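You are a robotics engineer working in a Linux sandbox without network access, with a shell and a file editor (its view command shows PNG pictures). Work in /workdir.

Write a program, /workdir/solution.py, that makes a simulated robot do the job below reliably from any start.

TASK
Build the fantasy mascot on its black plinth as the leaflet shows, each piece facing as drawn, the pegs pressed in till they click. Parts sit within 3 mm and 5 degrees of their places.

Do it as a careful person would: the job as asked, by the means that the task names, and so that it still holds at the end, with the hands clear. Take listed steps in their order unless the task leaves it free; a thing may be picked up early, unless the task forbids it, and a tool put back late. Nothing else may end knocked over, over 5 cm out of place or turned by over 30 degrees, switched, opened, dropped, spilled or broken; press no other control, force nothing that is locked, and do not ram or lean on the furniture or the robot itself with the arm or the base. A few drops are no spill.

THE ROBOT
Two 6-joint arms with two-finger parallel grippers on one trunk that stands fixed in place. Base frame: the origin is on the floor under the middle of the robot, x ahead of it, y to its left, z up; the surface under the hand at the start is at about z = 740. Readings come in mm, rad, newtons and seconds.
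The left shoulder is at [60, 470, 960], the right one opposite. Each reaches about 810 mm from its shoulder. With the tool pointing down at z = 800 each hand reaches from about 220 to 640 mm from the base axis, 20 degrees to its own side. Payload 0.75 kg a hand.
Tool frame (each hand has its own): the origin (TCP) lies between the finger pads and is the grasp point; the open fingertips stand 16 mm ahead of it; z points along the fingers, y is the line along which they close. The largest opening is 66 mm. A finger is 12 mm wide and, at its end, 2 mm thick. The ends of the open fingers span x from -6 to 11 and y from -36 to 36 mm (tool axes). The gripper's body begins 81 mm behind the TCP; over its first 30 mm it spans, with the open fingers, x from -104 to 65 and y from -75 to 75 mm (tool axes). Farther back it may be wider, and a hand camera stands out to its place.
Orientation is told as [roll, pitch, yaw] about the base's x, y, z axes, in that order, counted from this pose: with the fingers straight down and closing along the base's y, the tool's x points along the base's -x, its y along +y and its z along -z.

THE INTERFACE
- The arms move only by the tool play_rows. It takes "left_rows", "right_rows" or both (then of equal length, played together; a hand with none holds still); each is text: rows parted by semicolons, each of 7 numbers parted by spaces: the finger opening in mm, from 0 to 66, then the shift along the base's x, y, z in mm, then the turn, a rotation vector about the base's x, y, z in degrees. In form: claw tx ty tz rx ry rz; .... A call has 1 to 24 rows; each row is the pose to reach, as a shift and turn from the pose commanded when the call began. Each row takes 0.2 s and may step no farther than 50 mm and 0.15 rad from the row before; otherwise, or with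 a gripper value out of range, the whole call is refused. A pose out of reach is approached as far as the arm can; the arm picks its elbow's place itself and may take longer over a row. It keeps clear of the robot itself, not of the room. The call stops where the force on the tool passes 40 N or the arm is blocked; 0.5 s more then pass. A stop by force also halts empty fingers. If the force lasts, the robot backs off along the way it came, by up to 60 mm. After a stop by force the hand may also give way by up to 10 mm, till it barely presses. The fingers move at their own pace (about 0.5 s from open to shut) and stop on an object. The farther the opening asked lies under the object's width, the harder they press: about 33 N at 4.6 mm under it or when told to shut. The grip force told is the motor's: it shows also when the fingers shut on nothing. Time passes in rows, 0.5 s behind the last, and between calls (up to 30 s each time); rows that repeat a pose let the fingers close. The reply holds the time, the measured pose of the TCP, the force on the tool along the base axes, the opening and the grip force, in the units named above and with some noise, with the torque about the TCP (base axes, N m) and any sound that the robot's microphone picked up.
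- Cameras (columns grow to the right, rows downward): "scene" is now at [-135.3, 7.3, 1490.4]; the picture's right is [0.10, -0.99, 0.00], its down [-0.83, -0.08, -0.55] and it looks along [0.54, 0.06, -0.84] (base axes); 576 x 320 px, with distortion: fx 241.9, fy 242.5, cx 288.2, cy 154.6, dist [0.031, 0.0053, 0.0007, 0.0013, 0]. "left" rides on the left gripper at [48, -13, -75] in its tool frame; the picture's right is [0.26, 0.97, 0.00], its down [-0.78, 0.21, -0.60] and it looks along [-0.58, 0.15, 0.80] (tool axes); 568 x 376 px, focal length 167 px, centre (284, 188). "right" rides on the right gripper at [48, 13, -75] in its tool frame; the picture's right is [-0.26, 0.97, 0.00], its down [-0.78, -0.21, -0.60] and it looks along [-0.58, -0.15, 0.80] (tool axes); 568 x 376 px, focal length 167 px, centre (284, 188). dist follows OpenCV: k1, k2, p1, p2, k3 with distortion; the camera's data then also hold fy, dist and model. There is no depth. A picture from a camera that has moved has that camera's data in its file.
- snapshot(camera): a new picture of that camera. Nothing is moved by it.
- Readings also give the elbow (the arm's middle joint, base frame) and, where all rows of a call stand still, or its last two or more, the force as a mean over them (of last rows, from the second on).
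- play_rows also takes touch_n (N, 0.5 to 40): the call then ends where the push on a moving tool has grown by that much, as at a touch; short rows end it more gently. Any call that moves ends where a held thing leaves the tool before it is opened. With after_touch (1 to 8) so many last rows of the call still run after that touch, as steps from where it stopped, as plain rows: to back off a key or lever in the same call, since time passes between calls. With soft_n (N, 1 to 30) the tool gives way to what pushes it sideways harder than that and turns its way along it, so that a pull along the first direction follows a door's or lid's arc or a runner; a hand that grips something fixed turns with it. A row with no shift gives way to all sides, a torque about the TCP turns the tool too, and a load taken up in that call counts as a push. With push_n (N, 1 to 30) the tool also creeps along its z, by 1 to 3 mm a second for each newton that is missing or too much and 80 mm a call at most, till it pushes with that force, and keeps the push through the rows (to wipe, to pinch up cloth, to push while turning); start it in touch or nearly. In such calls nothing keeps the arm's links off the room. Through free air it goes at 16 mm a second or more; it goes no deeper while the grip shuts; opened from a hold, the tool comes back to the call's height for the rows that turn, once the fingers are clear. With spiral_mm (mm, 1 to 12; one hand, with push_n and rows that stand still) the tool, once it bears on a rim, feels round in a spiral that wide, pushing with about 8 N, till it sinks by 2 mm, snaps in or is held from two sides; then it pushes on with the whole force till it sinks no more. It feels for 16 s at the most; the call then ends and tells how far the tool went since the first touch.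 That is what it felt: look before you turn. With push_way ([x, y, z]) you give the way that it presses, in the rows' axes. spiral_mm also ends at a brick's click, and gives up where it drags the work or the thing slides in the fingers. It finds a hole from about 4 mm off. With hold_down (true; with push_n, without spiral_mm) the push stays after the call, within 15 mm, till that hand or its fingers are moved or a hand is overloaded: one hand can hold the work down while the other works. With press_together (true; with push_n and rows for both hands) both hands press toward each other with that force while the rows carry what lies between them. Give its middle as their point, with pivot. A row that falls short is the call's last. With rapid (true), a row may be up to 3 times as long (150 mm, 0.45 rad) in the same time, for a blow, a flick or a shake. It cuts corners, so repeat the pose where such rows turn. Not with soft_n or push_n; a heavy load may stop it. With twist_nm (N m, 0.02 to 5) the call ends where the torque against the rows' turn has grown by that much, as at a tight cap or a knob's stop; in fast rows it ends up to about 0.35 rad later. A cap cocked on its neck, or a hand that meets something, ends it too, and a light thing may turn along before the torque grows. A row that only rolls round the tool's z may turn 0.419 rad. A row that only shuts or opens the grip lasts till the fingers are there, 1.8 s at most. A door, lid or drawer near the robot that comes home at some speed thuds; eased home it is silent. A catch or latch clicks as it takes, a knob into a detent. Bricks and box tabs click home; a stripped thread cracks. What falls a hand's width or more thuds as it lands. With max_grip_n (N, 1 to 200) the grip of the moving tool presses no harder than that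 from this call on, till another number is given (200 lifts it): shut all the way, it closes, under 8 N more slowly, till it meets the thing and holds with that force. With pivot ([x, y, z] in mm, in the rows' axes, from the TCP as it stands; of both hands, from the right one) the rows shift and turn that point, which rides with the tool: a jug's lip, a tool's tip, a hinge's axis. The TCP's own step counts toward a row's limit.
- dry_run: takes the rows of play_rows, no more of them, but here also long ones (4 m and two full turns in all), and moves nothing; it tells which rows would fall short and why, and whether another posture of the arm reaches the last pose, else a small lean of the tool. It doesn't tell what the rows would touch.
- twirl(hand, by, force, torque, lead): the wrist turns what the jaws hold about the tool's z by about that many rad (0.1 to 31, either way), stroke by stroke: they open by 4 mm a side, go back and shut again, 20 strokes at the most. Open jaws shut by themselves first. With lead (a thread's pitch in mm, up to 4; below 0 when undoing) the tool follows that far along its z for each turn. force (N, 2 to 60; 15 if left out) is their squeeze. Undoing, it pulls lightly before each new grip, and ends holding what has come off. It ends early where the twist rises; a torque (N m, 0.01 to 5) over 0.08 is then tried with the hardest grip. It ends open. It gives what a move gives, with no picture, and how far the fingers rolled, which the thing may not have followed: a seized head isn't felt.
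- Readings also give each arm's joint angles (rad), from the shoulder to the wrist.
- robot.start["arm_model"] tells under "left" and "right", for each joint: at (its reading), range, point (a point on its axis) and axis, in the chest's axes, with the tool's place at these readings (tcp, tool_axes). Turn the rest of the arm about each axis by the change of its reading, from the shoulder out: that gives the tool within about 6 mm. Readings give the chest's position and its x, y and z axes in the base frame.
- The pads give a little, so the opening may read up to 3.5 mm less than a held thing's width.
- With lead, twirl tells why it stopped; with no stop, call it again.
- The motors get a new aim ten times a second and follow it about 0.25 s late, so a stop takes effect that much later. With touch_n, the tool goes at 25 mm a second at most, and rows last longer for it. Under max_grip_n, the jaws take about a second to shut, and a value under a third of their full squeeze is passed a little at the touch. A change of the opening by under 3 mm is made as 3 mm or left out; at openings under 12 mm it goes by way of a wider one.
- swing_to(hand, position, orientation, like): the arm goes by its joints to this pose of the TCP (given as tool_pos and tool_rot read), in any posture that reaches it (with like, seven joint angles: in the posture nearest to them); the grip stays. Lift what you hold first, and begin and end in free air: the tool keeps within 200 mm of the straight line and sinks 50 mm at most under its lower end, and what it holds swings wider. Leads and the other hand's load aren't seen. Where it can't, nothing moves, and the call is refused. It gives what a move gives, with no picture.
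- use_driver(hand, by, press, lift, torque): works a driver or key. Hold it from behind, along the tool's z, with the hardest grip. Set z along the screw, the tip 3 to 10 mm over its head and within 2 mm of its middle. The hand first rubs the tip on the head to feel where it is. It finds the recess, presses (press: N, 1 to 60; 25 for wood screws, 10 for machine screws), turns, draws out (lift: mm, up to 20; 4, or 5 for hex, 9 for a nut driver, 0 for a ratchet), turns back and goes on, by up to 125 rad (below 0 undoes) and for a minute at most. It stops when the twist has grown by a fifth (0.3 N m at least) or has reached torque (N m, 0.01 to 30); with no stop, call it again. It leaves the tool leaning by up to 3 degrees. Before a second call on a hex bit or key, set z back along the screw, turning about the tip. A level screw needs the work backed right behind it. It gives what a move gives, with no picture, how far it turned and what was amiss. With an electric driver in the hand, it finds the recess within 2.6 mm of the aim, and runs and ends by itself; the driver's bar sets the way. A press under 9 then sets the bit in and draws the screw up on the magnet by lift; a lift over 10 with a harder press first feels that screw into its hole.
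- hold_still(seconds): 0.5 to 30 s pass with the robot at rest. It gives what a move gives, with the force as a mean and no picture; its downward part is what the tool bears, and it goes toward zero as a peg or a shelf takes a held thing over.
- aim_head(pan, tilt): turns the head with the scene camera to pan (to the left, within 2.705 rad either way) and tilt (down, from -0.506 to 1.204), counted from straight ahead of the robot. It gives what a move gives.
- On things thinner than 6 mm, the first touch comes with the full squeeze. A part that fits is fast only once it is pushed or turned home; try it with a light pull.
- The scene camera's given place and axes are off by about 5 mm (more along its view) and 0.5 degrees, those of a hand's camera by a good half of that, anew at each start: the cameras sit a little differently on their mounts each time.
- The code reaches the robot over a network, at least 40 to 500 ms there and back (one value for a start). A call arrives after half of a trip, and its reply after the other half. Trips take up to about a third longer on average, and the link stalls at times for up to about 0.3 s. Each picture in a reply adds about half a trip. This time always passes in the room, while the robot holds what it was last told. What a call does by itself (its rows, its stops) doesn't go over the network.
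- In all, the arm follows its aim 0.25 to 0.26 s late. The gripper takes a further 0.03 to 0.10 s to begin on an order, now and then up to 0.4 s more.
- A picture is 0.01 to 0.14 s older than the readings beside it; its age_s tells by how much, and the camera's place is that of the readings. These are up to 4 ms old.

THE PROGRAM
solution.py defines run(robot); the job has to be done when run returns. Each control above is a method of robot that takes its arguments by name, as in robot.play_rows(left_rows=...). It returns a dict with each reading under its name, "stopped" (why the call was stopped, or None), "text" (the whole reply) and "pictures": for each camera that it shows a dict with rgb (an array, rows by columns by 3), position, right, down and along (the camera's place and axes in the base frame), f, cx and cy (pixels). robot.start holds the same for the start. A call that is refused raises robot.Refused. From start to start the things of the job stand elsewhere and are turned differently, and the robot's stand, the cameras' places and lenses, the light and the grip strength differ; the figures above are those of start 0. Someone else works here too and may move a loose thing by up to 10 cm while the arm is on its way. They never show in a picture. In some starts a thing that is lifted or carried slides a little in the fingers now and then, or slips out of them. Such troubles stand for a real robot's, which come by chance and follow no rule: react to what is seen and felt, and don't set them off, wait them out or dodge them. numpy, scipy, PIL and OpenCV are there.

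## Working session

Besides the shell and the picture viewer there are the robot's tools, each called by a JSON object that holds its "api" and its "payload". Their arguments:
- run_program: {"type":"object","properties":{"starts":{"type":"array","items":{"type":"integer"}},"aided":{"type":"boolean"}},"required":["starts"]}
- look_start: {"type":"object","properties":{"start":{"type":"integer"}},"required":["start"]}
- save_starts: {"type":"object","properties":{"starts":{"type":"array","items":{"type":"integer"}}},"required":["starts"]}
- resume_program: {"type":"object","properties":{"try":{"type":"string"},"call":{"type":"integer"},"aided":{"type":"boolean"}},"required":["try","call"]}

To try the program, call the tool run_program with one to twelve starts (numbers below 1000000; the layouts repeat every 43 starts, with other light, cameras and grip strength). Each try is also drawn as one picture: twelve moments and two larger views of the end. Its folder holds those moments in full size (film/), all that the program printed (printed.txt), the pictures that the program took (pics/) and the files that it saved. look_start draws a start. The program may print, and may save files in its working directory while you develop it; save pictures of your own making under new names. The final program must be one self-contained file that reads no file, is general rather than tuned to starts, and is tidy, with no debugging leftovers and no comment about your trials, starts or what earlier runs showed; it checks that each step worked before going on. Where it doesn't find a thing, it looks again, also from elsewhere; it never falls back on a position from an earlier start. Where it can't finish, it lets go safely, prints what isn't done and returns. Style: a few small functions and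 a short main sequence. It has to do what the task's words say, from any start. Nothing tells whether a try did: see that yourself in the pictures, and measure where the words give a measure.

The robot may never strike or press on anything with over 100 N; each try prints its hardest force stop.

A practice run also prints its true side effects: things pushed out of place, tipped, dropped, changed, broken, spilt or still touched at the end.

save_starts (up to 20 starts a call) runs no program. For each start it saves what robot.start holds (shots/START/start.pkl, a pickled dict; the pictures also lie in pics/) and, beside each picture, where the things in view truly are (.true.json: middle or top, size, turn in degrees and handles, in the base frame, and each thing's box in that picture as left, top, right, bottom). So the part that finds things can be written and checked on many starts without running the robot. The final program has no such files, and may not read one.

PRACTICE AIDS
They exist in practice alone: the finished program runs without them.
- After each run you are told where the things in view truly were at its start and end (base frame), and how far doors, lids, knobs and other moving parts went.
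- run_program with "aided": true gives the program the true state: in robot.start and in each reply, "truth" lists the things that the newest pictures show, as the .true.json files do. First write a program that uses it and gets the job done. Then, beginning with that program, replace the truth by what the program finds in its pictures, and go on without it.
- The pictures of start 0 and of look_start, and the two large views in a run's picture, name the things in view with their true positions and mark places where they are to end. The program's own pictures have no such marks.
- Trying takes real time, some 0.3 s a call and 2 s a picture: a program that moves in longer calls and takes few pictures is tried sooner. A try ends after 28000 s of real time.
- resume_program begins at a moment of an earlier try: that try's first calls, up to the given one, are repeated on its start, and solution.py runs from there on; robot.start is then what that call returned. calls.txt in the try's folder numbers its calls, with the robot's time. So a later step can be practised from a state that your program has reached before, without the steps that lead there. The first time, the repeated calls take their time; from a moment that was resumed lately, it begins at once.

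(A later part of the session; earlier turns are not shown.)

View /workdir/v/a.png

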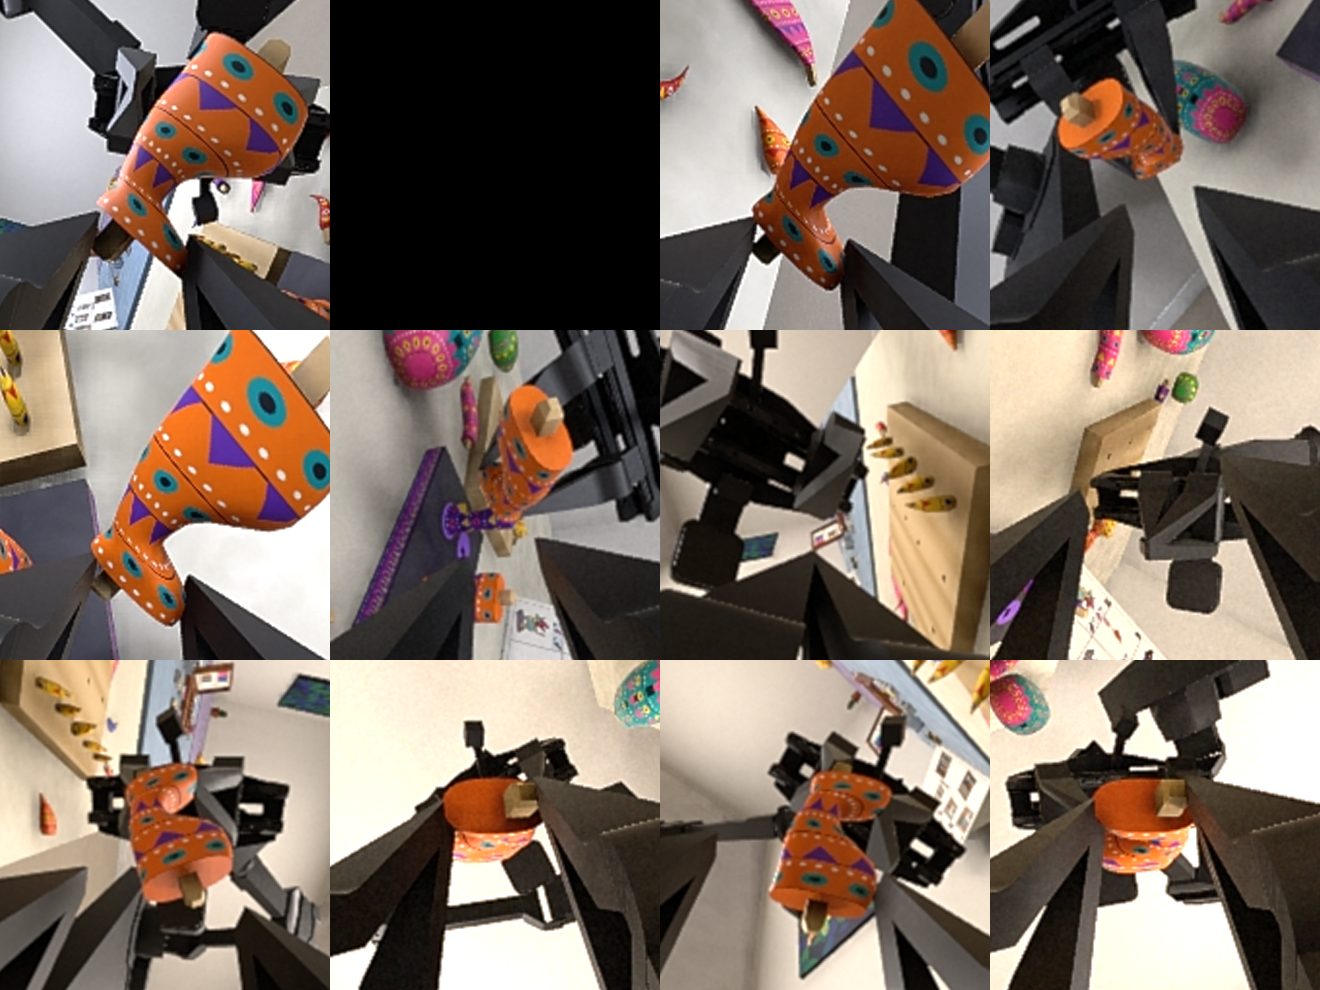

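```bash
cd /workdir && ls && wc -l src/*.py
```

```text
L
__pycache__
bak
bot.py
build.py
cases.py
collect.py
conv.py
data.py
dev.py
e.py
ed.py
exp.py
exp_drag.py
exp_prep.py
export.py
fake.py
final.py
kfit.py
kin.py
leaf.py
lg
mb.py
mb2.py
models
o1.txt
o2.txt
ov.py
pics
ref1.py
replay.py
runs
say.txt
seed.py
sfm.py
sheet.py
shots
solution.py
src
start0
stub.py
t.py
t1.py
t2.py
t3.py
t4.py
t5.py
t6.py
t7.py
t8.py
t9.py
t_a.py
t_b.py
t_m.py
tcal.py
tcal2.py
tcal3.py
tg.py
tp.py
tru.py
ts.py
tseat.py
tw.py
unw.py
up.py
v
    87 src/a_geo.py
   117 src/b_parts.py
   138 src/c_model.py
   122 src/d_compare.py
    60 src/e_kin.py
   102 src/f_arm.py
    94 src/g_world.py
   173 src/h_view.py
   167 src/i_find.py
   273 src/k_move.py
    72 src/l_survey.py
   254 src/m_search.py
   128 src/n_grasp.py
   170 src/o_plan.py
   253 src/p_hands.py
   279 src/q_seat.py
   272 src/r_free.py
   179 src/s_main.py
  2940 total
```

```bash
cd /workdir && cat src/n_grasp.py src/o_plan.py
```

```text
# ---------------------------------------------------------------- ways to hold a piece

PAD_MIDDLE = 4.
# How far from its middle a heavy piece can be held without swinging.
BALANCE = {'body': 14, 'head': 30}


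class Grasps(namedtuple('Grasps', 'G width passage wedge cost skew')):
    """Poses of the tool in a piece's frame, the widths held, the widths that the fingers pass, how much
    the width grows if the fingers slide down, their drawbacks, and how they are turned off square."""

    def take(self, chosen):
        return Grasps(*(field[chosen] for field in self))

    def plus(self, cost):
        return self._replace(cost=self.cost + cost).take(np.isfinite(cost))

    def varied(self, count):
        """The best grasps, no two of them alike."""
        marks = np.c_[self.G[:, :3, 3] / 7, self.G[:, :3, :3].reshape(-1, 9) / .45]
        order, chosen = np.argsort(self.cost), []
        while len(order) and len(chosen) < count:
            chosen.append(order[0])
            order = order[norm(marks[order] - marks[order[0]]) > 1]
        return self.take(np.array(chosen, int))


def fingertips(places):
    """Random poses of the shut hand in which its tips end on places."""
    bearings, rolls, heights = RANDOM.uniform([-np.pi, -np.pi, .52], [np.pi, np.pi, 1], (len(places), 3)).T
    R = spin(2, bearings) @ spin(1, np.arccos(heights)) @ DOWN @ spin(2, rolls)
    G = pose(R, places + np.outer(np.abs(R[:, 2, :2]) @ [6, 2], UP)) @ shift(-PAD_MIDDLE, 0, -16)
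    return Grasps(G, *np.zeros((3, len(G))), 3 - 3 * heights, 0 * places)


def stations(kind):
    """Frames along a piece and its pegs: z runs along it, y is a line for the fingers to close on."""
    part = part_of(kind)
    rings = skin(part, np.linspace(0, 1, 200)[:, None], np.arange(4) * part['repeats'] / 4)
    line, wide = rings[:, ::2].mean(1), max(rings[100, :2] - rings[100, 2:], key=norm)
    length = np.r_[0, np.cumsum(norm(np.diff(line, axis=0)))]
    frames = []
    for i in np.searchsorted(length, np.arange(4, length[-1] - 4, 3 + length[-1] / 25)):
        along = unit(line[i + 1] - line[i - 1])
        for z in [along] + [UP] * int(.5 < along[2] < .97):
            y = unit(np.cross(z, wide))
            frames += list(pose(np.c_[np.cross(y, z), y, z] @ spin(2, np.arange(12) * np.pi / 12), line[i]))
    for x, y, root, tip, _ in part.get('pegs', ()):
        frames += [pose(spin(2, k * np.pi / 2), [x, y, z]) for k in range(2) for z in np.linspace(root, tip, 9)[4:7]]
    return frames


def pad_spots(margin):
    """Points (x, how far it lies back, z) of a finger's inner face, with a margin round it."""
    z = np.minimum(np.r_[20, 14, 12, 10, 8, 6, 4, 1, -2, -6:-60:-5], 16 + margin)
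    x0, x1, back, _ = finger_section(z)
    return np.vstack([np.c_[x0 - margin + (x1 - x0 + 2 * margin) * k, back, z] for k in np.linspace(0, 1, 7)])


def relief(points, cell, places):
    """How far points stand out along +y and along -y at places (x, z)."""
    size = int(240 / cell)
    u, v = np.clip(points[:, ::2] / cell + size / 2 + .5, 0, size - 1).astype(int).T
    maps = np.full((2, size * size), -9, np.float32)
    for side, image in zip((1, -1), maps):
        np.maximum.at(image, v * size + u, side * points[:, 1].astype(np.float32))
    places = (places / cell + size / 2).astype(np.float32)
    return np.array([cv2.remap(image.reshape(size, size), places, None, cv2.INTER_LINEAR) for image in maps])


@lru_cache
def grasps_of(kind):
    """All grasps in which the pads meet a piece squarely. On keen edges it may tip over."""
    step = 2. if length_of(kind) > 150 else 1.
    angles, depths = np.array(list(product(np.arange(24) * np.pi / 12, (13, 10.5, 7, 2)))).T
    tools = pose(spin(1, angles)) @ pose(p=np.c_[-PAD_MIDDLE + 0 * depths, 0 * depths, -depths])
    spots = np.array([pad_spots(margin) for margin in (0, 2.5, -2.5, 0)])
    places, found = apply(tools, spots.reshape(-1, 3))[..., ::2], []
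    for frame in stations(kind):
        slid = places - np.outer(np.repeat([0, 0, 0, 5], spots.shape[1]), frame[2, :3:2])
        points = apply(inv(frame), cloud(kind, step)[0])
        heights = relief(points, 1.3 * step, slid).reshape(2, len(tools), 4, -1)
        pad = heights[:, :, 0] - spots[0, :, 1]
        reach, outer, inner, below = np.moveaxis((heights - spots[..., 1]).max(3), 2, 0)
        shares = np.maximum(pad - reach[..., None] + .4, 0)
        touch = shares @ spots[0] / shares.sum(2, keepdims=True)
        width, middle = reach.sum(0), (reach[0] - reach[1]) / 2
        passage = 2 * np.maximum(heights[0, :, :2].max((1, 2)) - middle, heights[1, :, :2].max((1, 2)) + middle)
        cost = (np.maximum(outer - reach, 0) ** 2).sum(0) + (np.maximum(width - inner.sum(0), 0) / .7) ** 2
        cost += (norm(touch[0] - touch[1]) / (2 + width / 8)) ** 2 + (np.maximum(8 - width, 0) / 3) ** 2
        cost += (np.maximum(np.abs(touch[..., 2].mean(0) - 3) - 4, 0) / 7) ** 2
        wedge = (below.sum(0) - width) / 5
        G = frame @ tools @ pose(p=np.outer(middle, [0, 1, 0]))
        keen = np.clip(width / np.ptp(points[np.abs(points[:, 2]) < 3, 0]) - 2, 0, 1) * 3
        found.append([a[(cost < 3) & (passage < 62)] for a in (G, width, passage, wedge, cost + keen, 0 * G[:, 0, :3])])
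    grasps = join(*found)
    tips = apply(inv(grasps.G), hull_of(kind)[::3] + middle_of(kind))
    grasps = grasps.take(~((tips[..., 2] < -60) & (np.abs(tips[..., 0]) < 70)).any(1))
    lever = norm(apply(inv(grasps.G), middle_of(kind))[:, ::2] - [PAD_MIDDLE, 3]) / BALANCE.get(kind, np.inf)
    grasps = grasps.plus(np.where(lever < 2.5, lever ** 2, np.inf))
    grasps = join(grasps, grasps._replace(G=grasps.G @ pose(spin(2, np.pi), [2 * PAD_MIDDLE, 0, 0])))
    from_camera = cKDTree(cloud(kind, 3.)[0]).query(apply(grasps.G, np.array([48, 0, -75])))[0]
    return grasps.plus(short_of(from_camera, 55, 28, 20))


def about_pads(turns):
    return pose(turn(turns), [PAD_MIDDLE, 0, 10]) @ shift(-PAD_MIDDLE, 0, -10)


@lru_cache
def pinches_of(kind):
    """The square grasps, and skewed ones that are good enough to carry a piece a little way."""
    square, count = grasps_of(kind), 20000
    odds = np.exp(-square.cost) / square.width
    grasps = square.take(RANDOM.choice(len(odds), count, p=odds / odds.sum()))
    skew = RANDOM.uniform(-.6, .6, (count, 3)) * [1, 0, 1] * np.minimum(18 / grasps.width, 1)[:, None]
    G = grasps.G @ pose(p=RANDOM.uniform([-4, 0, -1.5], [4, 0, 0], (count, 3))) @ about_pads(skew)
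    points, passages, misses = cloud(kind, 1.2 + length_of(kind) / 120)[0].astype(np.float32), [], []
    for some in np.split(inv(G).astype(np.float32), 200):
        x, y, z = np.moveaxis(some[:, :3, :3] @ points.T + some[:, :3, 3:], 1, 0)
        within = np.minimum(6 + .24 * (16 - z) - np.abs(x - PAD_MIDDLE), 16 - z)
        outer, inner = (np.array([((side * y + np.minimum(z, 0) / 7) * (within > margin)).max(1) for side in (1, -1)])
                        for margin in (-2, 1))
        passages += list(2 * (np.abs(y) * (within > -2)).max(1))
        misses += list(((outer - inner) ** 2).sum(0))
    passage = np.maximum(passages, grasps.passage)
    costs = 1.5 + (norm(skew) / .22) ** 2 + np.array(misses) / 3
    return join(square, grasps._replace(G=G, passage=passage, skew=skew).plus(np.where((costs < 14) & (passage < 62), costs, np.inf)))
# ---------------------------------------------------------------- planning the way of a piece

BACK, RISE, HAND_OVER = 42., 30., 2.5
PLAYS = np.array([8., 5.5, 3.])
Seat = namedtuple('Seat', 'kind host place')
# The leaflet's steps: each piece with the one that it sits on, and its place on that.
SEATS = [Seat(*row) for row in (
    *[(kind, 'plinth', (x, y, 0)) for kind, x in (('front leg', -44), ('hind leg', 42)) for y in (-17, 17)],
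    ('body', 'plinth', (.5, 0, 86.8)),
    *[('spine', 'body', (-29.5 + 19 * k, 0, z)) for k, z in enumerate((34.6, 37.4, 39, 39.6, 36.3))],
    ('tail', 'body', (65.8, 0, 29.7)), ('flame', 'tail', (23.9, 0, 64.9)),
    ('neck', 'body', (-58.1, 0, 30.8)), ('head', 'neck', (-28.1, 0, 58.8)),
    ('left horn', 'head', (5.6, -10, 22.7)), ('right horn', 'head', (5.6, 10, 22.7)),
    ('left ear', 'head', (31.2, -12, 23.8)), ('right ear', 'head', (31.2, 12, 23.8)),
    ('left wing', 'body', (-20.3, -17, 33)), ('right wing', 'body', (-20.3, 17, 33)))]
STEPS = [list(step) for _, step in groupby(SEATS, lambda seat: seat.kind.split()[-1])]
# Where a piece's joint lies in its own frame, if not at the origin.
JOINTS = {'body': (0, 0, -28.6), 'head': (16.4, 0, -18.8)}
# Where the fingertips may press on top of a piece.
SPOTS = {'body': [(-44, 0), (42, 0), (0, 0)], 'head': [(16.4, 0)]}


def host_of(world, seat):
    return next(thing for thing in world.things if thing.kind == seat.host)


def goal_of(world, seat):
    return host_of(world, seat).T @ shift(*seat.place)


def blueprint(world):
    """The pieces as they will stand in the finished mascot, in the leaflet's order."""
    things = [world.plinth]
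    for seat in SEATS:
        host = next(thing for thing in things if thing.kind == seat.host)
        things.append(Thing(seat.kind, host.T @ shift(*seat.place)))
    return things[1:]


def short_of(value, plenty, least, scale):
    """The drawback of a value that is less than plenty; infinite under the least."""
    return np.where(value >= least, (np.maximum(plenty - value, 0) / scale) ** 2, np.inf)


def cheapest(costs, count):
    """The indices of the least of the finite costs."""
    return np.argsort(costs)[:min(np.isfinite(costs).sum(), count)]


def strain(arm, grasps, T, floor=TABLE):
    """The drawback of the postures in which an arm comes to a piece at T, holds it and raises it."""
    tools = T @ grasps.G
    q = arm.joints_for(np.array([tools, tools @ shift(z=-BACK), shift(z=RISE) @ tools]))
    tips = tools[:, 2] @ [PAD_MIDDLE, 0, 16, 1] - np.abs(tools[:, 2, :2] * np.c_[6 + 0 * grasps.width, grasps.passage / 2 + 6]).sum(1)
    return short_of(slack(q).min(0), .25, 0, .15) + short_of(tips - floor, 1.5, -3, 1.5)


def crowding(obstacles, arm, grasps, T, floor=None):
    """The drawback of the lack of room round a hand at a piece, and the best opening to come or go with.

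    At a piece that lies on a floor, the fingers want more play and may brush the neighbours.
    """
    care, least, floor = (1, -3.5, floor) if floor else (.3, 0, TABLE)
    tools = T @ grasps.G
    lane = tools @ pose(p=np.outer([0, -12, -BACK], UP))[:, None]
    openings = np.where(grasps.passage > 0, np.clip(grasps.passage + 2 * PLAYS[:, None], 12, 66), grasps.width)
    shut = obstacles.gaps(placed(pose(p=np.outer([0, RISE / 2], UP))[:, None] @ tools, padded_hand(grasps.width)), 5, floor - 7)
    gaps = np.array([obstacles.gaps(placed(lane, padded_hand(opening)), 5, floor - 7).min(0) for opening in openings])
    costs = short_of(np.minimum(gaps, shut.min(0)), 5, least, 2.8) + care * short_of(openings - grasps.passage, 16 * (grasps.passage > 0), 0, 9)
    q = arm.joints_for(lane[::2])
    rest = np.minimum(obstacles.gaps(forearm_balls(arm.side, q), 25), 4 * trunk_gap(arm, q)).min(0)
    rest = np.minimum(rest, 4 * (placed(tools, PALM) @ [0, 0, 1, -1] - floor).min(1))
    return costs.min(0) + short_of(rest, 25, 5, 20), openings[costs.argmin(0), np.arange(len(tools))]


def leverage(kind, grasps):
    """The drawback of pressing a piece in from beside its joint, from far above it, or where the fingers slide."""
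    lever = apply(grasps.G, np.array([PAD_MIDDLE, 0, 8])) - JOINTS.get(kind, 0)
    aside, above = norm(lever[:, :2]), lever[:, 2] + 8
    return (aside / 22) ** 2 + (np.maximum(aside - .3 * above, 0) / 10) ** 2 + (above / 80) ** 2 + (
        np.clip(.15 - grasps.wedge, 0, .4) / .2) ** 2


def seatable(obstacles, arm, kind, grasps, goal, count):
    """Those grasps in which an arm can seat a piece, with the drawbacks of that added."""
    grasps = grasps.plus(strain(arm, grasps, goal) + leverage(kind, grasps)).varied(count)
    return grasps.plus(crowding(obstacles, arm, grasps, goal)[0]) if len(grasps.cost) else grasps


def liftable(obstacles, arm, thing, grasps, count):
    """Those grasps in which an arm can lift a piece, with the drawbacks of that added."""
    floor = floor_of(thing)
    grasps = grasps.plus(strain(arm, grasps, thing.T, floor)).varied(count)
    return grasps.plus(crowding(obstacles, arm, grasps, thing.T, floor)[0]) if len(grasps.cost) else grasps


def clash(givers, takers):
    """For each pair of grasps, the drawback of both hands holding the piece at once."""
    def fingers(grasps):
        spans = [placed(grasps.G, hand_balls(opening)) for opening in (grasps.width, grasps.passage + 10)]
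        balls = np.concatenate([spans[0], spans[1][:, :-len(PALM)]], 1).astype(np.float32)
        balls[..., 3] += np.minimum(.35 * balls[..., 3], 5)
        return balls
    facing = givers.G[:, :3, 2] @ takers.G[:, :3, 2].T
    gaps, others = np.full(facing.shape, -1.), fingers(takers)
    for i, balls in enumerate(fingers(givers)):
        chosen = others[facing[i] < .5]
        between = cdist(chosen.reshape(-1, 4)[:, :3], balls[:, :3]) - balls[:, 3]
        gaps[i, facing[i] < .5] = (between.min(1).reshape(chosen.shape[:2]) - chosen[..., 3]).min(1)
    return short_of(gaps, 6, 1, 3.5) + short_of(-facing, 0, -.5, .5)


def takers(obstacles, arm, kind, goal, hand_overs):
    """The grasps with which an arm may take over a piece, with the drawbacks of all that follows."""
    grasps = grasps_of(kind)
    found = seatable(obstacles, arm, kind, grasps, goal, 250).varied(40)
    if hand_overs > 1:
        found = join(found, passed_on(grasps.varied(150), takers(obstacles, arm.other, kind, goal, 1)).varied(40))
    return found.plus(np.full(len(found.cost), HAND_OVER))


def passed_on(grasps, following):
    return grasps.plus((clash(grasps, following) + following.cost).min(1, initial=np.inf))


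def join(*lists):
    return Grasps(*(np.concatenate(fields) for fields in zip(*lists)))


def lowest_of(thing):
    points = thing.points()
    return points[points[:, 2].argmin()]


def in_rack(world, points):
    """Which points lie within a rack."""
    return np.any([(points @ planes[:, :3].T + planes[:, 3]).max(-1) < -3
                   for planes in world.blocks()[:len(world.racks)]], 0)


def floor_of(thing):
    """The table's height at a piece."""
    low = lowest_of(thing)[2]
    return low if low < TABLE + 4 else TABLE


def unlike(grasps, tried):
    """The grasps with a drawback for being like ones that were tried."""
    return grasps.plus(sum(np.exp(-norm(grasps.G[:, :3, 3] - G[:3, 3]) ** 2 / 200 - norm(grasps.G[:, :3, 2] - G[:3, 2]) ** 2)
                           * 3 * (grasps.G[:, :3, 1] @ G[:3, 1]) ** 2 for G in tried) + 0 * grasps.cost)


def plan_picks(world, thing, goal, tried=()):
    """Ways to pick a piece up, each as its drawback, the arm and the grasp."""
    obstacles, floor, plans = Obstacles(world, [thing]), floor_of(thing), []
    for hand_overs, arm in product((0, 1, 2), world.arms):
        if min([plan[0] for plan in plans], default=np.inf) < hand_overs * HAND_OVER + 1.5:
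            break
        grasps = grasps_of(thing.kind)
        grasps = unlike(grasps.plus(2 * grasps.cost * in_rack(world, lowest_of(thing))), tried)
        grasps = grasps.plus(strain(arm, grasps, thing.T, floor))
        if hand_overs == 0:
            grasps = seatable(obstacles, arm, thing.kind, grasps, goal, 200)
        grasps = grasps.varied(200)
        if len(grasps.cost):
            grasps = grasps.plus(crowding(obstacles, arm, grasps, thing.T, floor)[0]).varied(30)
        if hand_overs and len(grasps.cost):
            grasps = passed_on(grasps, takers(obstacles, arm.other, thing.kind, goal, hand_overs))
        plans += [(grasps.cost[i], arm, grasps.take([i]), hand_overs) for i in np.argsort(grasps.cost)[:4]]
    return sorted(plans, key=lambda plan: plan[0])
```

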